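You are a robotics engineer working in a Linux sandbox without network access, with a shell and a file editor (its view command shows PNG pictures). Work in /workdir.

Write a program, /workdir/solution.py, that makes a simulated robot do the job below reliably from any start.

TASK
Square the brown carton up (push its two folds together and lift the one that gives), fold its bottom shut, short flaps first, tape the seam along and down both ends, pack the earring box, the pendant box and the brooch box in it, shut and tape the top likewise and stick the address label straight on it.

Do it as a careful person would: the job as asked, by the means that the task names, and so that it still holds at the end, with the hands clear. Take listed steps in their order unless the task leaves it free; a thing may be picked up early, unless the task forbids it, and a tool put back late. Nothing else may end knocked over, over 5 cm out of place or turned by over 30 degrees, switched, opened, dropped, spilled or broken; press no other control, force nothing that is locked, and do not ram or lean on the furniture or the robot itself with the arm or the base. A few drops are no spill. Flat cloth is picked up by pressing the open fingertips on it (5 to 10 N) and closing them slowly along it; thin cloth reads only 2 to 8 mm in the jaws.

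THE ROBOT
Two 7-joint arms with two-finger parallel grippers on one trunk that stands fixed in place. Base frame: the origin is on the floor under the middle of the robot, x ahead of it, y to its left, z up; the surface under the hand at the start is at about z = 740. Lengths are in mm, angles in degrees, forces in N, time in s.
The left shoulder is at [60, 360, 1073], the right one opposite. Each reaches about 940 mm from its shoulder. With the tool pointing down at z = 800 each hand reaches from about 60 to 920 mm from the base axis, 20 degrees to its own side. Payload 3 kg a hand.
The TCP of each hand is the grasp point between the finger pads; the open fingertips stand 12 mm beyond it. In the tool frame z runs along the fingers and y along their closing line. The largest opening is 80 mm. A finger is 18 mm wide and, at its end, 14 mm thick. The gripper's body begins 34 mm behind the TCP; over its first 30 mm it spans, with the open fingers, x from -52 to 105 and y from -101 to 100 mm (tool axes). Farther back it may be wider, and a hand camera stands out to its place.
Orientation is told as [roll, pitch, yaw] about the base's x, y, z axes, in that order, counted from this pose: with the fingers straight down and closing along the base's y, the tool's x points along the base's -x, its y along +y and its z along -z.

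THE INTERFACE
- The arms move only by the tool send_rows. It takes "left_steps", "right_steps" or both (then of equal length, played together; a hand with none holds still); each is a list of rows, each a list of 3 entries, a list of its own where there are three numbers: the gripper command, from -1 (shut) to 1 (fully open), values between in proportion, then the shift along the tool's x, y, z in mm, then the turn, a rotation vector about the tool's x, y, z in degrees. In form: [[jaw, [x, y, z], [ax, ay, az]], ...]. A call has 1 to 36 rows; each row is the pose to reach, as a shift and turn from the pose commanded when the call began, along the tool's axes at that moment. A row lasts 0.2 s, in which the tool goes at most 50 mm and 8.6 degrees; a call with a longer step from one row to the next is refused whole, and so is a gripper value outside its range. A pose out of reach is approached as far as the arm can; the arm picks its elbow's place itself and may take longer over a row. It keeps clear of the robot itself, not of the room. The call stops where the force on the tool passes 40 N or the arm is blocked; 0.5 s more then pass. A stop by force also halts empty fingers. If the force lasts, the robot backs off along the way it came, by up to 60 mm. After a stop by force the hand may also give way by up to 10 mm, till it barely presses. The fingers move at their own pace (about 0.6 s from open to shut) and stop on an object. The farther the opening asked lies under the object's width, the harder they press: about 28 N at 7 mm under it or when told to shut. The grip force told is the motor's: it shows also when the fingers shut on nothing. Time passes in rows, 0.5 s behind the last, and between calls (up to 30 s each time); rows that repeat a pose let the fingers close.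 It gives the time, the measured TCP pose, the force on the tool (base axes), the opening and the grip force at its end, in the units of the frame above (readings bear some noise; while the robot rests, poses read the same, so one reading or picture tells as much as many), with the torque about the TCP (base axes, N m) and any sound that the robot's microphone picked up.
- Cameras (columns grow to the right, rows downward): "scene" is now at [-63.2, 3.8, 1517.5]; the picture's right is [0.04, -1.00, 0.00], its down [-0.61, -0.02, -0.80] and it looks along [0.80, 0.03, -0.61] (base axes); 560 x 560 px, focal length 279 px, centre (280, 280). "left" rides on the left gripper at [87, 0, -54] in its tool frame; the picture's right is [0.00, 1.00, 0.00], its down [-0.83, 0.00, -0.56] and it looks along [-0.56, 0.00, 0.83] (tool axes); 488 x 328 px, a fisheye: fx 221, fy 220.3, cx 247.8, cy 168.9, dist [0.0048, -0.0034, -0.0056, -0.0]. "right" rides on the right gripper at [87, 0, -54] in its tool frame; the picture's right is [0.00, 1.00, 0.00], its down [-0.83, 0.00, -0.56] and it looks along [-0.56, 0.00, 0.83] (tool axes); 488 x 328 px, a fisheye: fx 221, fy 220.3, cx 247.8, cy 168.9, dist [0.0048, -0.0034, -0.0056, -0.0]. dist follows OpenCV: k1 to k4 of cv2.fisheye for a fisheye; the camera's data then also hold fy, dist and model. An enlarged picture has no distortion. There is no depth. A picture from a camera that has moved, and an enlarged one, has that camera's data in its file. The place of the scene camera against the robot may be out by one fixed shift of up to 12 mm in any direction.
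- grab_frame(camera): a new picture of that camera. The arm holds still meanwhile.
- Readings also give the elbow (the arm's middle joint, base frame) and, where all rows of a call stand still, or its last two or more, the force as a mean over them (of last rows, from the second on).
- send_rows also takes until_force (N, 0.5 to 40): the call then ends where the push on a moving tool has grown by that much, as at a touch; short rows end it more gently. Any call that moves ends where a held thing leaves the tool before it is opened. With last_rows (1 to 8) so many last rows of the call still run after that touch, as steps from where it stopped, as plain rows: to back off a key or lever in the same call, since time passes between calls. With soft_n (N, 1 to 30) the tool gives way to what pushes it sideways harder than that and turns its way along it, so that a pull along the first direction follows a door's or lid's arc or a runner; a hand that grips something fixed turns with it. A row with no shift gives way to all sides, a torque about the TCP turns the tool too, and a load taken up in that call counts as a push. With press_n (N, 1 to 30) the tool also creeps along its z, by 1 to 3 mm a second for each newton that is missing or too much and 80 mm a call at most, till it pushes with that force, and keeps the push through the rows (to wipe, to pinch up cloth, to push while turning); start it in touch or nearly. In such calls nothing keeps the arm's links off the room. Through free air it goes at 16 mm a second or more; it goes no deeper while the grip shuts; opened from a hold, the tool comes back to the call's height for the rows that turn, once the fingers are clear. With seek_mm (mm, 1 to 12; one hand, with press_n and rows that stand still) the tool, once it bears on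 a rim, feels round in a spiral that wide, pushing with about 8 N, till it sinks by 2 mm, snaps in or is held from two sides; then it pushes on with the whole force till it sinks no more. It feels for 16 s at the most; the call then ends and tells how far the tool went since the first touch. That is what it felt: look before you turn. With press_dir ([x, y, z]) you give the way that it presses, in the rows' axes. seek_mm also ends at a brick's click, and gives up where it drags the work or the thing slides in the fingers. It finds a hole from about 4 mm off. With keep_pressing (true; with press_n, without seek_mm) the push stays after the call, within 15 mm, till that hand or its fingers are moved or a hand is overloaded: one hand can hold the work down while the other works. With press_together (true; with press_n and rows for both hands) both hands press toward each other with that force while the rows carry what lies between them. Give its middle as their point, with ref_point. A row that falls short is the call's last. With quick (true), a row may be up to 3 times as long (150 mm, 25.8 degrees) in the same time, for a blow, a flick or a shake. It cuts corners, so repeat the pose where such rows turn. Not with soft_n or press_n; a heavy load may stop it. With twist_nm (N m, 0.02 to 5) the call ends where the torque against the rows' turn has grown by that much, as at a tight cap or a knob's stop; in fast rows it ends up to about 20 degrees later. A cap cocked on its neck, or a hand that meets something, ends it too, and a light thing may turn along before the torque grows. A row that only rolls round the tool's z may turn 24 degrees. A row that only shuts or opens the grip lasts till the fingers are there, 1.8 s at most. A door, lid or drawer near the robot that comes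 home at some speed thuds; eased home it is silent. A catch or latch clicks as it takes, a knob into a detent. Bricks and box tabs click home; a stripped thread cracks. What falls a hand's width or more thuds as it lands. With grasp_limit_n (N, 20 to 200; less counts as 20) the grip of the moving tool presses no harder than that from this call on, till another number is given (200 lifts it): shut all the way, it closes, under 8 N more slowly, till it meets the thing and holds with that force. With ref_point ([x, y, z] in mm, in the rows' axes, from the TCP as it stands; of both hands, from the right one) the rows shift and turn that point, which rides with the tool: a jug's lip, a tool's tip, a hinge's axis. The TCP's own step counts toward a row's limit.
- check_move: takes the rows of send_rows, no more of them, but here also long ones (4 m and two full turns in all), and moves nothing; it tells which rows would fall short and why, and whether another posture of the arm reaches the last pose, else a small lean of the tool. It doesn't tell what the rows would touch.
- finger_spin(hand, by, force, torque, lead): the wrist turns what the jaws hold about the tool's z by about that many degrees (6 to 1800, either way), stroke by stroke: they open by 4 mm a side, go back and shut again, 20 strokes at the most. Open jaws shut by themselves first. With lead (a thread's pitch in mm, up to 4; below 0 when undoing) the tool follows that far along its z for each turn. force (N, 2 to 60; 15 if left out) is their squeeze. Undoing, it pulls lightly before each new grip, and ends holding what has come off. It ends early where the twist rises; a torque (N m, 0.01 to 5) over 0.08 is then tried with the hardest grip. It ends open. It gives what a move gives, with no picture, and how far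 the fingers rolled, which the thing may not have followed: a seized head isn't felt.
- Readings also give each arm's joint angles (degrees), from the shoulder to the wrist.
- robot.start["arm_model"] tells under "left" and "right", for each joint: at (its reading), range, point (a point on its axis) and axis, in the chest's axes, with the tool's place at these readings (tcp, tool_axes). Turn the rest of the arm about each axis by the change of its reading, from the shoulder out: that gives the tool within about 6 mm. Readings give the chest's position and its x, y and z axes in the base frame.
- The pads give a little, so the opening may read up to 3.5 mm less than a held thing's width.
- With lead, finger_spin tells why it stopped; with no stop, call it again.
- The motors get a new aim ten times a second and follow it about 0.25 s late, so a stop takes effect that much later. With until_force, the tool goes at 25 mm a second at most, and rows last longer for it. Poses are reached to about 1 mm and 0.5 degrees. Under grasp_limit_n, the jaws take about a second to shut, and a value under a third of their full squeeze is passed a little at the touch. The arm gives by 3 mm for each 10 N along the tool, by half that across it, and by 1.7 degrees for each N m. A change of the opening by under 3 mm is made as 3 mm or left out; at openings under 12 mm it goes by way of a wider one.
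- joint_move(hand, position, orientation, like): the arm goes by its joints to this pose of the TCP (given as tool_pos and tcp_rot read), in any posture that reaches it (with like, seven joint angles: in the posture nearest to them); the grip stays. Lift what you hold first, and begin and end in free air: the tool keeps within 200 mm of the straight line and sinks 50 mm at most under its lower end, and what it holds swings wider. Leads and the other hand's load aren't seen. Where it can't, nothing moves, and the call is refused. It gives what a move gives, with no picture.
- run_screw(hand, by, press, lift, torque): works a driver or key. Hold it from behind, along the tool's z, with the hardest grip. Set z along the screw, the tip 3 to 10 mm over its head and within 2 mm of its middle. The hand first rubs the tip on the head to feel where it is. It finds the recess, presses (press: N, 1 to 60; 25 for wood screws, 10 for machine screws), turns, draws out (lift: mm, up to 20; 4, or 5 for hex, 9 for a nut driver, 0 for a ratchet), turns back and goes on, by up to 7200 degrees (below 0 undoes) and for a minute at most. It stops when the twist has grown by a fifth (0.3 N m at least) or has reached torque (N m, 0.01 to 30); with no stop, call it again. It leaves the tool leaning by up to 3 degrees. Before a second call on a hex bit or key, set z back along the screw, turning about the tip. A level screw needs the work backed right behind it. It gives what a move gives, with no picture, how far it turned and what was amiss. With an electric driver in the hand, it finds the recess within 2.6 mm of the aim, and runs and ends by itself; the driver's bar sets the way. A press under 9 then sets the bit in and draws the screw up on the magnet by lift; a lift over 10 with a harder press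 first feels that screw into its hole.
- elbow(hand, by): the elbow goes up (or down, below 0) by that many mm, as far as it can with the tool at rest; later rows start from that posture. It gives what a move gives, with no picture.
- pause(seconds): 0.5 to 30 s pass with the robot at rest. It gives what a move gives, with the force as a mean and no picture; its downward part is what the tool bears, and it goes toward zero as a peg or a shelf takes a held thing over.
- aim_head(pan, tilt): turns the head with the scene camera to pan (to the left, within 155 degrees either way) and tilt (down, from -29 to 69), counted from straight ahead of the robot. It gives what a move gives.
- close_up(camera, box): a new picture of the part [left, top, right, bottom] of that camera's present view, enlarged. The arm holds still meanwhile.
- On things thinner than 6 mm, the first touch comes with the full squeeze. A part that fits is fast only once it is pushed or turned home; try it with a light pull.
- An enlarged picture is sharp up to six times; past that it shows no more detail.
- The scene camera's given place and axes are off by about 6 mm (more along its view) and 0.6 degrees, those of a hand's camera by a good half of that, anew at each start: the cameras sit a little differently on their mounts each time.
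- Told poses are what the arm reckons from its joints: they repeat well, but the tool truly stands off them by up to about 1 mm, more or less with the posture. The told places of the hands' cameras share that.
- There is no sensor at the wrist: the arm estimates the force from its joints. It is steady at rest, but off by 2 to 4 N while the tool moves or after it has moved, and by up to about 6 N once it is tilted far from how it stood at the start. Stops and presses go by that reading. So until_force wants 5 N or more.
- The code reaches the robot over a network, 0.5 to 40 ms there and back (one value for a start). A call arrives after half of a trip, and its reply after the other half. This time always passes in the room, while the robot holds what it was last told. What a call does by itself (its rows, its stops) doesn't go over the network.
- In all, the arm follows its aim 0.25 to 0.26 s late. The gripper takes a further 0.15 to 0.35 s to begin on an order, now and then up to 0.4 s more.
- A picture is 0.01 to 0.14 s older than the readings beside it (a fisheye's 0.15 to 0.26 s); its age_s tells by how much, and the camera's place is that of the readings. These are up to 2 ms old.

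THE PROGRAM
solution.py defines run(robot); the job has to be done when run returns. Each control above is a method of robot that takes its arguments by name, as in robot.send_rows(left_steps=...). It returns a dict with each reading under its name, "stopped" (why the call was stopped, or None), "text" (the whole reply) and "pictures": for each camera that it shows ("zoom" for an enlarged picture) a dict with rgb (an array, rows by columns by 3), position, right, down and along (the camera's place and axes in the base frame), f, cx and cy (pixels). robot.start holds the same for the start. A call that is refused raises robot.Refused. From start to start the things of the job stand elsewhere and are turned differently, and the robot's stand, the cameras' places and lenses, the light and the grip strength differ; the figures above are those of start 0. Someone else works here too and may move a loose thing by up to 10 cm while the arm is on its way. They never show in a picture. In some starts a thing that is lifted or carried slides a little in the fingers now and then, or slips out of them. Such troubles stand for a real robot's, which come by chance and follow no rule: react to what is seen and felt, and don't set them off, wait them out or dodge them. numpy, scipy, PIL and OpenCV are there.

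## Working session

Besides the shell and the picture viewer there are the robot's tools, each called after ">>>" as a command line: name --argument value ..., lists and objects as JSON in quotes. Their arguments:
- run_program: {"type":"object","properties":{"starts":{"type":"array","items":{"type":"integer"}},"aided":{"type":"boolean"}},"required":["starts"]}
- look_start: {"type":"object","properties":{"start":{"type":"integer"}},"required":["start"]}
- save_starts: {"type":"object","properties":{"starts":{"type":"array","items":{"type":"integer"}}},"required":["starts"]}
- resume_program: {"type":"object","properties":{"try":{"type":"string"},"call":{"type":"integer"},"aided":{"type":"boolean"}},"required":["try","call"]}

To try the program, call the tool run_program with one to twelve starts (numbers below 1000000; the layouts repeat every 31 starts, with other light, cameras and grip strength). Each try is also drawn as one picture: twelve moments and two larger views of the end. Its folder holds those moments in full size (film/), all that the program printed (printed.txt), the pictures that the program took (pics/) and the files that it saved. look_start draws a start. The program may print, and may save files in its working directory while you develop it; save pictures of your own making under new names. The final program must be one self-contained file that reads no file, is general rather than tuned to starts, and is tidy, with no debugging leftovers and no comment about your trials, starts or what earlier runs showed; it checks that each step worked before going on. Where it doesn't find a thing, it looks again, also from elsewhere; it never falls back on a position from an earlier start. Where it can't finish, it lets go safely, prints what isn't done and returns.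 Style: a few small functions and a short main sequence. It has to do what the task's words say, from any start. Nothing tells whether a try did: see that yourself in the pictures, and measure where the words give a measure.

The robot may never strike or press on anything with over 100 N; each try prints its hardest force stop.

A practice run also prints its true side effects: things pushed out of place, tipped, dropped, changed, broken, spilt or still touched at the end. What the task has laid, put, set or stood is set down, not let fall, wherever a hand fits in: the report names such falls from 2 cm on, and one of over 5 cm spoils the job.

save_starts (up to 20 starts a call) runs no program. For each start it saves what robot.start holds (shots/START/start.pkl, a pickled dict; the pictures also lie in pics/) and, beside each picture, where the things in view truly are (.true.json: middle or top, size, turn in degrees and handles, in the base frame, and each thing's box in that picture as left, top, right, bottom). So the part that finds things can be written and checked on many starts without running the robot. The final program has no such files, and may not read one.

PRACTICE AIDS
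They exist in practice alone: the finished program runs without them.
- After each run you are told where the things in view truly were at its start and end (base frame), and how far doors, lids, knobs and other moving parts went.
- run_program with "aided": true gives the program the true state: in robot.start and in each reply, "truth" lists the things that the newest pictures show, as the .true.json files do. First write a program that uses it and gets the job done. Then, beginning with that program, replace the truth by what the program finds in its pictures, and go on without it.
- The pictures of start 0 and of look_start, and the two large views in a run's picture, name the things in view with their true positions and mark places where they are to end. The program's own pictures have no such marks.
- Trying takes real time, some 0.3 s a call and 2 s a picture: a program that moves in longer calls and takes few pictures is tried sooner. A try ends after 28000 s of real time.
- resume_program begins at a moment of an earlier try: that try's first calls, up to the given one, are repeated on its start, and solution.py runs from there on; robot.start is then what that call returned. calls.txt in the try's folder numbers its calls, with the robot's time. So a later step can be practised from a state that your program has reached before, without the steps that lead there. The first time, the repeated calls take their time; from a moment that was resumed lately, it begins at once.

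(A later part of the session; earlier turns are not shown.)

```bash
cd /workdir && ls && wc -l dev/p*.py && cat mp.sh final.sh
```

```text
all.png
brief.py
dev
dev_ctx5
dev_ctx6
final.sh
jumps.py
last.sh
log.txt
m.png
m1.png
mk.sh
mont.py
mp.sh
pics
prof.py
runs
shots
solution.py
start0
summ.py
t5_1.txt
t5_2.txt
t5_3.txt
z.sh
  230 dev/p0_core.py
  446 dev/p1_see.py
  317 dev/p2_do.py
  225 dev/p3_box.py
  212 dev/p4_job.py
 1430 total
#!/bin/bash
cd /workdir/dev; cat p0_core.py p1_see.py p2_do.py p3_box.py p4_job.py aid.py "$@" > /workdir/solution.py; python3 -c "exec(open('/workdir/solution.py').read())"
#!/bin/bash
cd /workdir/dev; cat p0_core.py p1_see.py p2_do.py p3_box.py p4_job.py > /workdir/solution.py; python3 -c "exec(open('/workdir/solution.py').read())"
```

```bash
cd /workdir && cat dev/p0_core.py
```

```text
import re
from collections import namedtuple
from contextlib import suppress
from functools import partial
from itertools import islice, permutations, product

import cv2
import numpy as np
from scipy.optimize import least_squares
from scipy.spatial.transform import Rotation

LEFT, RIGHT = 'left', 'right'
SIDE = {LEFT: 1, RIGHT: -1}
EX, EY, UP = np.eye(3)
DOWN = np.diag([-1., 1., -1.])      # tool axes at roll, pitch, yaw = 0
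EASY_JOINTS = [0, 0, 0, 130, 0, 50, 0]
TABLE = 740.

# The carton, by its inner faces, on which its creases lie.
CARD, HALF_LENGTH, HALF_WIDTH, HALF_HEIGHT, FLAP, SLOT = 3.5, 110., 75., 50.7, 76.4, 2.75
RIM_BOTTOM_UP, RIM_UPRIGHT = 917., 843.3    # height of the upper long creases
LABEL, FEEDER_TOP = (114, 76, .4), 815.
PACKING_TILT = 23

Box = namedtuple('Box', 'size tint')        # the tint is counted from the table's
BOXES = {'earring box': Box((52, 52, 30), (-.01, -.2)),
         'pendant box': Box((85, 52, 28), (-.29, -.02)),
         'brooch box': Box((56, 45, 32), (-.17, -.13))}

Pose = namedtuple('Pose', 'p R jaw')        # TCP, tool axes, opening in mm
Place = namedtuple('Place', 'O X Y')        # a point and two level axes
Table = namedtuple('Table', 'front left')   # the x and the y of two edges
Grip = namedtuple('Grip', 'hand quarter tilt depth')     # a way to hold a box
Move = namedtuple('Move', 'act name grip to')            # of a box
Match = namedtuple('Match', 'samples pixels normals weight met lit')


class Failed(Exception):
    """A step did not work and could not be made good."""


class Stopped(Failed):
    """A move or a grip went wrong; the step may be tried again."""


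def check(condition, trouble):
    if not condition:
        raise Stopped(trouble)


# ---------------------------------------------------------------- geometry

def vec(*v):
    return np.array(v, float)


def sin(deg):
    return np.sin(np.radians(deg))


def cos(deg):
    return np.cos(np.radians(deg))


def unit(v):
    return np.asarray(v, float) / np.linalg.norm(v)


def heading(deg):
    return vec(cos(deg), sin(deg), 0)


def bearing(v):
    return np.degrees(np.arctan2(v[1], v[0]))


def wrap(deg, period=360):
    return (deg + period / 2) % period - period / 2


def turn(axis, deg):
    return Rotation.from_rotvec(unit(axis) * deg, degrees=True).as_matrix()


def place(x, y, yaw, z=TABLE):
    return Place(vec(x, y, z), heading(yaw), heading(yaw + 90))


def axes(fingers, camera):
    """Tool axes with the fingers along one way and the camera on the side of the other."""
    z = unit(fingers)
    x = unit(camera - (camera @ z) * z)
    return np.column_stack([x, np.cross(z, x), z])


def leaning(towards, deg):
    """The way of fingers that point down and by deg towards a level direction."""
    return towards * sin(deg) - UP * cos(deg)


def shifted(pose, by):
    return pose._replace(p=pose.p + by)


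def swing_and_twist(hand, R):
    """Lean of the tool and bearing of its camera, counted the way round that the wrist can go."""
    axis = np.cross(-UP, R[:, 2])
    swing = axis / (np.linalg.norm(axis) + 1e-9) * np.degrees(np.arccos(np.clip(-R[2, 2], -1, 1)))
    twist = bearing(Rotation.from_rotvec(-swing, degrees=True).apply(R[:, 0]))
    return np.r_[swing, SIDE[hand] * ((SIDE[hand] * twist + 60) % 360 - 60)]


def between(hand, a, b, k):
    s = swing_and_twist(hand, a.R) * (1 - k) + swing_and_twist(hand, b.R) * k
    R = Rotation.from_rotvec(s[:3], degrees=True).as_matrix() @ axes(-UP, heading(s[3]))
    return Pose(a.p + (b.p - a.p) * k, R, a.jaw + (b.jaw - a.jaw) * k)


# -------------------------------------------------------------------- arms

class Arms:
    """Moves the hands through poses given in the base frame."""

    def __init__(self, robot):
        self.robot = robot
        self.now = dict(robot.start)
        self.aim = {hand: self.measured(hand, self.width(hand)) for hand in SIDE}
        self.holding = dict.fromkeys(SIDE, False)
        self.source = {}        # where a hand took the thing that it carries
        self.asked = {}

    def measured(self, hand, jaw):
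        R = Rotation.from_euler('xyz', self.now[hand + '_tcp_rot'], degrees=True).as_matrix() @ DOWN
        return Pose(vec(*self.now[hand + '_tool_pos']), R, jaw)

    def width(self, hand):
        return self.now[hand + '_grip_width']

    def force(self, hand):
        return vec(*self.now[hand + '_contact_force'])

    def rows(self, hand, poses):
        p0, R0, _ = self.aim[hand]
        return [[float(np.clip(jaw / 40 - 1, -1, 1)), (R0.T @ (p - p0)).tolist(),
                 Rotation.from_matrix(R0.T @ R).as_rotvec(degrees=True).tolist()] for p, R, jaw in poses]

    def sample(self, ways, speed, spin):
        """Cuts the hands' ways into rows that pass their waypoints together."""
        last, paths = dict(self.aim), {hand: [] for hand in ways}
        for i in range(max(map(len, ways.values()))):
            goal = {hand: way[min(i, len(way) - 1)] for hand, way in ways.items()}
            need = max(max(np.linalg.norm(goal[h].p - last[h].p) / speed,
                           np.linalg.norm(swing_and_twist(h, goal[h].R) - swing_and_twist(h, last[h].R)) / spin,
                           abs(goal[h].jaw - last[h].jaw) / 25) for h in ways)
            n = max(1, int(np.ceil(need - 1e-6)))
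            for hand in ways:
                paths[hand] += [between(hand, last[hand], goal[hand], k / n) for k in range(1, n + 1)]
            last = goal
        return paths

    def send(self, paths, **options):
        """Makes one call; returns why it fell short, or None."""
        try:
            reply = self.robot.send_rows(**{h + '_steps': self.rows(h, path) for h, path in paths.items()}, **options)
        except self.robot.Refused as refusal:
            reply = {**self.robot.pause(seconds=.5), 'stopped': str(refusal)}
        self.now.update(reply)
        return reply['stopped'] or next((line for line in reply['text'].split('\n') if 'out of reach' in line), None)

    def attempt(self, ways, speed=35, spin=6, **options):
        """Takes each hand through its poses (mm and degrees a row); returns why it stopped, or None."""
        ways = {hand: [way] if isinstance(way, Pose) else list(way) for hand, way in ways.items()}
        paths = self.sample(ways, speed, spin)
        while any(paths.values()):
            part = {hand: path[:36] for hand, path in paths.items()}
            stopped = self.send(part, **options)
            for hand, path in part.items():
                self.aim[hand] = self.measured(hand, path[-1].jaw) if stopped else path[-1]
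            done = 36
            if stopped:
                # Card that slides out from between parted fingers was never held: go on.
                parted = re.search(r'row (\d+) \((left|right) hand\): the held thing left', stopped)
                if not parted or self.holding[parted[2]]:
                    return stopped
                done = int(parted[1]) - 1
            paths = {hand: path[done:] for hand, path in paths.items()}
        return None

    def move(self, ways, speed=35, spin=6, **options):
        stopped = self.attempt(ways, speed, spin, **options)
        if stopped:
            raise Stopped('a move was stopped: ' + stopped)

    def shift(self, hand, by, speed=20):
        self.move({hand: shifted(self.aim[hand], by)}, speed)

    def grip(self, hand, jaw):
        """Sets the opening and returns what it reads then."""
        self.aim[hand] = self.aim[hand]._replace(jaw=jaw)
        self.holding[hand] = False
        self.source.pop(hand, None)
        self.attempt({hand: [self.aim[hand]] * 4})
        self.holding[hand] = self.now[hand + '_gripper_force'] > 3
        return self.width(hand)

    def route(self, hand, goal, height):
        """Up to a height, across, and down to the goal."""
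        return [shifted(pose, UP * max(0, height - pose.p[2])) for pose in (self.aim[hand], goal)] + [goal]

    def travel(self, goals, height):
        self.move({hand: self.route(hand, goal, height) for hand, goal in goals.items()})

    def reaches(self, hand, way):
        """Whether the parked hand can go this way."""
        key = hand, np.round([np.vstack([pose.p, pose.R * 100]) for pose in way]).tobytes()
        if key not in self.asked:
            path = self.sample({hand: way}, 70, 16)[hand]
            rows = self.rows(hand, path[::-int(np.ceil(len(path) / 36))][::-1])
            self.asked[key] = 'every row is in reach' in self.robot.check_move(**{hand + '_steps': rows})['text']
        return self.asked[key]

    def park(self, *hands):
        """Clear of the work and of the head's view of it, with the elbows up."""
        goals = {hand: Pose(vec(480, SIDE[hand] * 500, 1040), DOWN, 80) for hand in hands or SIDE}
        self.travel(goals, 1000)
        for hand, goal in goals.items():
            twisted = np.abs(np.subtract(self.now[hand + '_joint angles'], EASY_JOINTS)).max() > 45
            if twisted or np.linalg.norm(self.measured(hand, 80).p - goal.p) > 2.5:
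                self.now.update(self.robot.joint_move(hand=hand, position=goal.p.tolist(),
                                                      orientation=[0, 0, 0], like=EASY_JOINTS))
```

```bash
cd /workdir && cat dev/p1_see.py
```

```text
# ------------------------------------------------------------------ shapes

def block(centre, half, R=np.eye(3)):
    """A cuboid as one array: its three axes, its middle and its half sizes."""
    return np.vstack([np.transpose(R), centre, half])


def moved(blocks, R, to):
    blocks = np.array(blocks)
    blocks[:, :4] = blocks[:, :4] @ R.T
    blocks[:, 3] += to
    return blocks


def within(blocks, points):
    """Each point in the axes of each block."""
    return np.einsum('bij,pbj->pbi', blocks[:, :3], points[:, None] - blocks[:, 3])


def distance(blocks, points):
    """From each point to each block, below 0 inside."""
    beyond = np.abs(within(blocks, points)) - blocks[:, 4]
    return np.linalg.norm(np.maximum(beyond, 0), axis=2) + np.minimum(beyond.max(axis=2), 0)


def hidden(blocks, points, eye):
    """Whether a block stands between each point and the eye."""
    start = within(blocks, points)
    way = within(blocks, eye[None]) - start + 1e-9
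    ends = (np.multiply.outer([-1, 1], blocks[:, 4] - .2)[:, None] - start) / way
    enter, leave = ends.min(axis=0).max(axis=2), ends.max(axis=0).min(axis=2)
    return ((enter < leave) & (leave > 0) & (enter < 1)).any(axis=1)


def edge_samples(blocks, step):
    """Points on the free edges: the block's number, then in its axes the place, the edge's way and two faces."""
    samples, eye = [], np.eye(3)
    for n, half in enumerate(blocks[:, 4]):
        for k in np.flatnonzero(half > 10):
            spots = np.linspace(-1, 1, max(3, int(2 * half[k] / step))) * (1 - 4 / half[k])
            samples += [[[n] * 3, np.roll([t, a, b], k) * half, eye[k], eye[k - 2] * a, eye[k - 1] * b]
                        for a, b, t in product((-1, 1), (-1, 1), spots)]
    samples = np.array(samples)
    return samples[(distance(blocks, on_blocks(blocks, samples)[0]) < .8).sum(axis=1) == 1]


def on_blocks(blocks, samples):
    """The samples' places, ways and faces in the base frame."""
    own = blocks[samples[:, 0, 0].astype(int)]
    points, *ways = np.einsum('pki,pij->kpj', samples[:, 1:], own[:, :3])
    return points + own[:, 3], *ways


def sleeve(angle, upper, lower):
    """Walls and flaps of the carton about its middle, the seam along x and the flaps' angles from open."""
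    side = heading(angle) * 2 * HALF_WIDTH
    corners = [vec(-HALF_LENGTH, -HALF_WIDTH, 0), vec(HALF_LENGTH, -HALF_WIDTH, 0)]
    corners += [corners[1] + side, corners[0] + side, corners[0]]
    blocks = []
    for n, (p, q) in enumerate(zip(corners, corners[1:])):
        along, half = unit(q - p), np.linalg.norm(q - p) / 2
        out, height = np.cross(along, UP), HALF_HEIGHT - 3.9 * (n % 2)
        middle = (p + q + out * CARD) / 2
        blocks.append(block(middle, (half, CARD / 2, height), np.c_[along, out, UP]))
        for end, fold in ((UP, upper[n]), (-UP, lower)):
            way = end * cos(fold) - out * sin(fold)
            blocks.append(block(middle + end * height + way * FLAP / 2, (half - SLOT, CARD / 2, FLAP / 2),
                                np.c_[along, np.cross(way, along), way]))
    return blocks


def lying_shape(x, y, yaw, angle=2):
    O, X, Y = place(x, y, yaw)
    return moved(sleeve(angle, [0] * 4, 0), np.c_[X, UP, -Y], O + UP * (HALF_WIDTH + CARD))


def standing_shape(rim, x, y, yaw, skew, *flaps):
    """With how far it is out of square, and the angles of its four upper flaps unless they are shut."""
    blocks = sleeve(90 - skew, flaps or [90] * 4, 0 if rim == RIM_BOTTOM_UP else 90)
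    return moved(blocks, turn(UP, yaw), vec(x, y, rim - HALF_HEIGHT) - heading(yaw) * HALF_WIDTH * sin(skew))


def carton_shape(carton, angles):
    (x, y, z), yaw = carton.O, bearing(carton.X)
    return lying_shape(x, y, yaw, *angles) if z == TABLE else standing_shape(z, x, y, yaw, 0, *angles)


def cuboid_shape(size, top, x, y, yaw):
    return block(vec(x, y, top - size[2] / 2), np.divide(size, 2), turn(UP, yaw))[None]


def hand_shape(pose):
    fingers = [block((0, s * (pose.jaw / 2 + half), z), (9, half, length))
               for s in (-1, 1) for half, z, length in ((7, -2, 14), (12, -25, 9))]
    body = [block((0, 0, -49), (22, 101, 15)), block((0, 0, -82), (31, 101, 18)),
            block((-41, 0, -61), (11, 25, 19)), block((62, 0, -66), (43, 14, 18)), block((0, 0, -180), (48, 48, 80))]
    return moved(fingers + body, pose.R, pose.p)


# ----------------------------------------------------------------- cameras

class View:
    """A picture, with the error of its camera's mount (mm and degrees, in the mount's axes)."""

    def __init__(self, picture, error, hand=None):
        self.picture, self.error, self.maps = picture, error, {}
        self.eye = vec(*picture['position'])
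        self.mount = hand.R if hand else np.eye(3)
        self.screen = hand_shape(hand)[:5] + np.outer([0, 0, 0, 0, 1], [2, 2, 2]) if hand else None
        self.rgb = picture['rgb'].astype(np.float32)
        tone = cv2.GaussianBlur(np.log(self.rgb + 20), (0, 0), .9)
        self.slopes = [cv2.Sobel(tone, cv2.CV_32F, 1 - k, k) / 8 for k in (0, 1)]

    def project(self, points, error=None):
        error, pic = self.error if error is None else error, self.picture
        twist = Rotation.from_rotvec(self.mount @ error[3:], degrees=True).as_matrix()
        seen = (points - self.eye - self.mount @ error[:3]) @ twist @ np.c_[pic['right'], pic['down'], pic['along']]
        off = np.hypot(seen[..., 0], seen[..., 1]) + 1e-9
        if pic.get('model') == 'fisheye':
            angle = np.arctan2(off, seen[..., 2])
            radius = angle * np.polyval([*pic['dist'][::-1], 1], np.minimum(angle, 1.4) ** 2)
        else:
            radius = off / np.maximum(seen[..., 2], 1)
        return (seen[..., :2] * (radius / off)[..., None] * [pic['f'], pic.get('fy', pic['f'])]
                + [pic['cx'] - .5, pic['cy'] - .5])

    def read(self, image, pixels):
        pixels = pixels.astype(np.float32)
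        return cv2.remap(image, pixels[..., 0], pixels[..., 1], cv2.INTER_LINEAR)

    def visible(self, blocks, samples):
        """The samples in view, their pixels, their normals, and 1 or -1 where those lead onto or off a lit top."""
        points, ways, one, other = on_blocks(blocks, samples)
        pixels = self.project(points)
        inside = ((pixels > 4) & (pixels < np.subtract(self.rgb.shape[1::-1], 5))).all(axis=1)
        inside &= ~hidden(blocks if self.screen is None else np.vstack([blocks, self.screen]), points, self.eye)
        normals = (self.project(points + ways) - pixels)[:, ::-1] * [1, -1]
        normals /= np.linalg.norm(normals, axis=1, keepdims=True) + 1e-9
        inwards = -other * (one[:, 2:] > .8) - one * (other[:, 2:] > .8)
        lit = np.sign(((self.project(points + inwards) - pixels) * normals).sum(axis=1))
        return samples[inside], pixels[inside], normals[inside], lit[inside]

    def scale(self, point):
        """Pixels to a mm at that point."""
        return self.picture['f'] / np.linalg.norm(point - self.eye)

    def colours(self, points):
        return self.read(self.rgb, self.project(points))

    def plan(self, z, corner, size):
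        """The picture as seen from above on the plane z, a pixel to a mm, rows along x."""
        return self.colours(np.dstack([*np.indices(size), np.zeros(size)]) + vec(*corner, z))

    def edge_strength(self, pixels, normals, lit):
        """From 0 to 1: how clear an edge with each normal is at that row of pixels."""
        dx, dy = (self.read(slope, pixels) for slope in self.slopes)
        nx, ny = normals.T[:, :, None, None]
        across, along = dx * nx + dy * ny, dx * ny - dy * nx
        clear = np.maximum(np.linalg.norm(across, axis=2) - np.linalg.norm(along, axis=2), 0)
        clear *= across.sum(axis=2) * lit[:, None] >= 0
        return clear / (clear + .05)

    def edge_maps(self, blur):
        """Edge strengths for normals 15 degrees apart, widened by blur pixels."""
        if blur not in self.maps:
            pixels = np.dstack(np.indices(self.rgb.shape[:2])[::-1])
            maps = (self.edge_strength(pixels, heading(a)[None, :2], vec(1)) for a in range(0, 360, 15))
            self.maps[blur] = np.array([cv2.GaussianBlur(cv2.dilate(m, np.ones((blur,) * 2)), (0, 0), blur / 3)
                                        for m in maps])
        return self.maps[blur]

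    def search(self, shape, pose, reach, index=2, changes=(0,)):
        """The pose that meets most edges, up to reach mm away and with one of its numbers changed."""
        step = np.clip(reach / 10, 2, 6)
        grid = np.array([(x, y, 0) for x, y in product(np.arange(-reach, reach + 1, step), repeat=2)])
        maps, best = self.edge_maps(int(step * self.scale(vec(*pose[:2], TABLE)) / 2) * 2 + 1), (-np.inf, pose)
        for change in changes:
            tried = pose + np.eye(len(pose))[index] * change
            blocks = shape(*tried)
            samples, _, normals, lit = self.visible(blocks, edge_samples(blocks, 14))
            pixels = self.project(on_blocks(blocks, samples)[0] + grid[:, None]).round().astype(int)
            u, v = np.clip(pixels, 0, np.subtract(self.rgb.shape[1::-1], 1)).transpose(2, 0, 1)
            way = np.round(bearing(normals.T) / 15).astype(int) % 24
            strength = np.maximum(maps[way, v, u] * (lit >= 0), maps[way - 12, v, u] * (lit <= 0))
            score = (strength - .3) @ (1 + abs(lit))
            if score.max() > best[0]:
                best = score.max(), np.r_[tried[:2] + grid[score.argmax(), :2], tried[2:]]
        return best[1]

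    def match(self, blocks, reach):
        """Pairs each visible edge sample with the likeliest edge of the picture within reach mm."""
        samples, pixels, normals, lit = self.visible(blocks, edge_samples(blocks, 7))
        if not len(samples):
            return Match(samples, pixels, normals, lit, lit, lit)
        span = max(2., reach * self.scale(blocks[0, 3]))
        offsets = np.arange(-span, span + .1, .25)
        line = pixels[:, None] + normals[:, None] * offsets[:, None]
        tangents = (normals[:, ::-1] * [1, -1])[:, None]
        strength = np.mean([self.edge_strength(line + tangents * k, normals, lit) for k in (-2, 0, 2)], axis=0)
        strength = cv2.GaussianBlur(strength, (7, 1), 0)
        peaks = np.zeros_like(strength)
        peaks[:, 1:-1] = strength[:, 1:-1] * (strength[:, 1:-1] >= np.maximum(strength[:, :-2], strength[:, 2:]))
        pick = np.arange(len(samples)), (peaks * np.exp(-(offsets / span) ** 2)).argmax(axis=1)
        off = offsets[pick[1]] / span
        return Match(samples, line[pick], normals, peaks[pick] * (1 + abs(lit)) / np.sqrt(1 + (2.5 * off) ** 2),
                     (peaks[pick] > .25) & (abs(off) < .7), lit != 0)


def refine(shape, pose, views, errors=(), tops=1):
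    """Fits a shape's pose, and the given camera errors, to the views' edges.

    Also gives the share of edges that are met, in which those of lit tops count tops times.
    """
    n, first = len(pose), np.concatenate([pose, *errors])
    usual = np.r_[pose, np.zeros(6 * len(errors))]
    spread = np.r_[[20, 20, 10], [6] * (n - 3), [6, 6, 6, .4, .4, .4] * len(errors)]

    def unpack(values):
        for k, error in enumerate(errors):
            error[:] = values[n + 6 * k:n + 6 * k + 6]
        return shape(*values[:n])

    def misses(values):
        blocks = unpack(values)
        return np.concatenate([(values - usual) / spread] + [
            ((view.project(on_blocks(blocks, m.samples)[0]) - m.pixels) * m.normals).sum(axis=1) * m.weight / 2
            for view, m in zip(views, matches)])
    values = first
    for reach in (8, 8, 6, 4, 3, 2, 2):
        matches = [view.match(unpack(values), reach) for view in views]
        values = least_squares(misses, values, x_scale=spread, max_nfev=3).x
    unpack(values)
    met, worth = np.hstack([(m.met, np.where(m.lit, tops, 1)) for m in matches])
    return values[:n], met @ worth / max(worth.sum(), 20 * tops)


def tint(rgb):
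    """Red over green and green over blue, which shade does not change."""
    return -np.diff(np.log(rgb + 2), axis=-1)


def peaks(image, count, least):
    """The highest places of an image, at least 30 pixels apart."""
    image, least = image.copy(), max(least, image.max() / 3)
    for _ in range(count):
        peak = np.unravel_index(image.argmax(), image.shape)
        if image[peak] > least:
            yield np.array(peak, float)
        cv2.circle(image, (int(peak[1]), int(peak[0])), 30, -9, -1)


# ------------------------------------------------------------------ seeing

class Eyes:
    """Finds things with the three cameras. The arms are parked when a search begins."""

    def __init__(self, arms):
        self.arms, self.robot = arms, arms.robot
        self.errors = {camera: np.zeros(6) for camera in ('scene', LEFT, RIGHT)}
        self.wide = View(self.robot.start['pictures']['scene'], self.errors['scene'])
        self.table = None
        self.feeder = np.empty((0, 5, 3))

    def head(self, point, radius):
        half = radius * self.wide.scale(point)
        middle = np.clip(self.wide.project(point), half, len(self.wide.rgb) - half - 1)
        box = np.r_[middle - half, middle + half].round().astype(int).tolist()
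        return View(self.robot.close_up(camera='scene', box=box)['pictures']['zoom'], self.errors['scene'])

    def hand(self, hand):
        self.arms.now.update(self.robot.pause(seconds=.5))
        picture = self.robot.grab_frame(camera=hand)['pictures'][hand]
        return View(picture, self.errors[hand], self.arms.measured(hand, self.arms.width(hand)))

    def looks(self, point, radius):
        """Views of a place: from the head, then from a free hand above it."""
        yield self.head(point, radius)
        hand = LEFT if point[1] > -100 or self.arms.holding[RIGHT] else RIGHT
        for x, y in ((540, 30), (620, 150)):
            if not self.arms.holding[hand]:
                self.arms.travel({hand: Pose(vec(x, point[1] + SIDE[hand] * y, 1060), DOWN, 80)}, 1040)
                view = self.hand(hand)
                self.arms.park(hand)
                yield view

    def calibrate(self, flat):
        """Finds the errors of the cameras' mounts from several views of the flat carton."""
        x, y, _ = flat.O + flat.X * 75
        stations = {RIGHT: [(x - 60, y, 970, 180, 0), (x, y - 80, 970, -90, 0), (x - 30, y + 60, 930, 110, 0)],
                    LEFT: [(x - 130, max(y + 130, -90), 990, 180, 15), (x - 60, max(y + 200, -70), 970, 100, 20)]}
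        views = []
        for hand, stops in stations.items():
            for *p, camera, lean in stops:
                self.arms.travel({hand: Pose(vec(*p), axes(leaning(-EY, lean), heading(camera)), 80)}, 970)
                views.append(self.hand(hand))
            self.arms.park(hand)
        views.append(self.head(vec(x, y, TABLE), 270))
        for error in self.errors.values():
            error[:] = 0
        seen = [view.search(lying_shape, vec(*flat.O[:2], bearing(flat.X)), 40, 2, (-2, 0, 2)) for view in views]
        pose = np.median(seen[:-1], axis=0)
        self.errors['scene'][:2] = pose[:2] - seen[-1][:2]
        pose, share = refine(lying_shape, pose, views, self.errors.values())
        return share > .75 and np.ptp(seen[:-1], axis=0).max() < 25

    def lying(self, guess, last):
        """The carton on its front wall and the angle of its short walls, which was last."""
        for view in self.looks(guess.O + guess.X * 60 + UP * 40, 330):
            for reach, turns, angles in ((20, range(-4, 5, 2), range(2, 100, 3)), (150, range(-39, 40, 3), last)):
                pose = view.search(lying_shape, vec(*guess.O[:2], bearing(guess.X), 0), 20, 3, angles)
                pose = view.search(lying_shape, pose, reach, 2, turns)
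                pose, share = refine(lying_shape, view.search(lying_shape, pose, 6, 3, range(-4, 5)), [view])
                if share > .6:
                    return place(*pose[:3]), pose[3:]
        raise Failed('the lying carton is not to be seen')

    def standing(self, guess, flaps):
        """The standing carton and the angles of its upper flaps, which are expected near flaps."""
        shape = partial(standing_shape, guess.O[2])
        for view in self.looks(guess.O - UP * 40, 230):
            for reach, turns, swing in ((20, range(-6, 7, 2), 20), (120, range(-90, 91, 4), 90)):
                pose = view.search(shape, vec(*guess.O[:2], bearing(guess.X), 0, *flaps), reach, 2, turns)
                for k in range(4, len(pose)):
                    pose = view.search(shape, pose, 0, k, [a for a in range(-swing, swing + 1, 5) if pose[k] + a < 105])
                fits = [refine(shape, view.search(shape, pose, 10, 2, [change]), [view]) for change in (-3, 0, 3)]
                pose, share = max(fits, key=lambda fit: fit[1])
                if share > .55:
                    return place(*pose[:3], guess.O[2]), pose[4:]
        raise Failed('the standing carton is not to be seen')

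    def tape_length(self, carton):
        """How far the tape goes down the near end, or 0 where it does not cover the whole seam."""
        O, X, Y = carton
        view, depths = self.head(O - UP * 40, 230), np.arange(10, 70, 2)

        def taped(line):
            redness = tint(view.colours(line + np.multiply.outer([-60, -9, 9, 60], Y)[:, None]))[..., 0]
            return redness[1:3].min(axis=0) - redness[[0, 3]].mean(axis=0) > .12
        if taped(O + UP * 2 + np.outer(range(-100, 101, 5), X)).mean() < .9:
            return 0
        return depths[0] + 2 * np.argmin([*taped(O + UP * 2 - X * (HALF_LENGTH + CARD) - np.outer(depths, UP)), False])

    def find_table(self):
        """The near and the left edge of the table."""
        plan = self.head(vec(680, 150, TABLE), 400).plan(TABLE, (470, -50), (450, 570))
        tone = np.log(cv2.GaussianBlur(plan, (0, 0), 1.5) + 20)
        front = 4 + int(np.quantile((tone[8:200, :220] - tone[:192, :220]).mean(axis=2), .25, axis=1).argmax())
        steps = np.quantile(np.linalg.norm(tone[front:, 208:] - tone[front:, 200:-8], axis=2), .15, axis=0)
        self.table = Table(470 + front, 154 + int(np.argmax(steps > steps.max() / 2)))

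    def cuboid(self, view, size, top, likeness, turns):
        """The x, y and yaw of a cuboid with the right edges and the right colour on its top, or None."""
        corner, shape = vec(self.table.front, -280), partial(cuboid_shape, size, top)
        wood = view.plan(TABLE, corner + (20, 280), (320, 180)).reshape(-1, 3)
        plan = cv2.GaussianBlur(view.plan(top, corner, (450, self.table.left + 262)), (0, 0), 1.5)
        like = likeness(plan, np.median(wood[wood.any(axis=1)], axis=0)).astype(np.float32)
        like[:, -1] = 0
        like = cv2.morphologyEx(like, cv2.MORPH_TOPHAT, np.ones((1, 150)))      # drops the wide placard
        inner, outer = (cv2.blur(like, (int(side),) * 2, borderType=cv2.BORDER_CONSTANT)
                        for side in (min(size[:2]) * .7, max(size[:2]) * 2.4))
        best = .66, None
        for peak in peaks((inner - outer)[:360], 6, .12):
            pose, share = refine(shape, view.search(shape, vec(*corner + peak, 0), 20, 2, turns), [view], tops=3)
            colour = view.read(inner, (pose[:2] - corner)[None, None, ::-1])[0, 0]
            if top == FEEDER_TOP or not hidden(self.feeder, vec(*pose[:2], top)[None], view.eye)[0]:
                best = max(best, (share * min(1, 2.5 * colour), pose), key=lambda fit: fit[0])
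        return best[1]

    def box(self, view, name):
        kind = BOXES[name]

        def likeness(rgb, wood):
            red, green = tint(wood) + kind.tint
            expected = np.minimum(rgb[..., 2:] * np.exp([red + green, green, 0]), 255)
            off = np.linalg.norm(tint(rgb) - tint(expected), axis=2)
            return np.exp(-(off / .11) ** 2) * (rgb[..., 1] > 1.15 * wood[1])
        return self.cuboid(view, kind.size, TABLE + kind.size[2], likeness, range(0, 180, 6))

    def boxes(self, names):
        """The x, y and yaw of each named box on the table."""
        found = {}
        for view in self.looks(vec(720, 100, TABLE), 360):
            poses = {name: self.box(view, name) for name in names if name not in found}
            found.update({name: pose for name, pose in poses.items() if pose is not None})
            if len(found) == len(names):
                return {name: found[name] for name in names}
        raise Failed('not to be seen: ' + ', '.join(name for name in names if name not in found))

    def box_below(self, hand, name, guess):
        """A box as the hand that is about to take it sees it."""
        view, shape = self.hand(hand), lambda *at: box_shape(name, at)
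        pose, share = refine(shape, view.search(shape, guess, 12, 2, range(-8, 9, 2)), [view], tops=3)
        check(share > .66, f'the {name} is no longer where it was')
        return pose

    def label(self):
        """The label on its feeder, X pointing away from the end that overhangs."""
        def likeness(rgb, wood):
            return rgb.min(axis=2) > min(1.9 * wood[1], 225)
        for view in self.looks(vec(820, 120, FEEDER_TOP), 280):
            pose = self.cuboid(view, LABEL, FEEDER_TOP, likeness, range(-48, 49, 4))
            if pose is not None:
                self.feeder = feeder_shape(place(*pose, FEEDER_TOP))
                return place(*pose, FEEDER_TOP)
        raise Failed('the label is not to be seen')

    def label_on(self, carton):
        """The label on the carton's left flap, or None."""
        middle = carton.O + carton.Y * 35 + UP * 2
        view, shape = self.head(middle, 150), partial(cuboid_shape, LABEL, middle[2])
        pose = view.search(shape, vec(*middle[:2], bearing(carton.X)), 40, 2, range(-30, 31, 2))
        pose, share = refine(shape, pose, [view])
        return place(*pose, middle[2]) if share > .75 else None

    def gun_below(self):
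        """From the right hand: the pose that takes the lying tape gun by its handle, or None."""
        view, corner, parts = self.hand(RIGHT), vec(480, -800), {}
        for part, z in (('handle', 785), ('hub', 798)):
            r, g, b = view.plan(z, corner, (540, 470)).transpose(2, 0, 1)
            red = ((r > 2.3 * g) & (r > 2 * b) & (r > 50)).astype(np.uint8)
            count, numbers = cv2.connectedComponents(cv2.morphologyEx(red, cv2.MORPH_OPEN, np.ones((5, 5))))
            for blob in sorted((np.argwhere(numbers == k) + corner for k in range(1, count)), key=len):
                if len(blob) > 600:
                    spread, ways = np.linalg.eigh(np.cov(blob.T))
                    if (spread[1] > 5 * spread[0]) == (part == 'handle'):
                        parts[part] = vec(*blob.mean(axis=0), 0), vec(*ways[:, 1], 0)
        if len(parts) < 2:
            return None
        (middle, along), (hub, _) = parts['handle'], parts['hub']
        along *= np.sign((hub - middle) @ along)
        grip = middle + along * ((hub - middle) @ along - 77)
        return Pose(grip + UP * 769, axes(-UP, -along), 52)

    def gun(self):
        """The pose that takes the tape gun; the right hand ends above it."""
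        for x, y in ((680, -550), (640, -450), (640, -650), (760, -500)):
            self.arms.travel({RIGHT: Pose(vec(x, y, 1020), DOWN, 52)}, 1020)
            grip = self.gun_below()
            while grip:
                self.arms.move({RIGHT: shifted(grip, vec(min(20, 760 - grip.p[0]), 0, 200))})
                last, grip = grip, self.gun_below()
                if grip and np.linalg.norm(grip.p - last.p) < 15:
                    return grip
        raise Failed('the tape gun is not to be seen')
```

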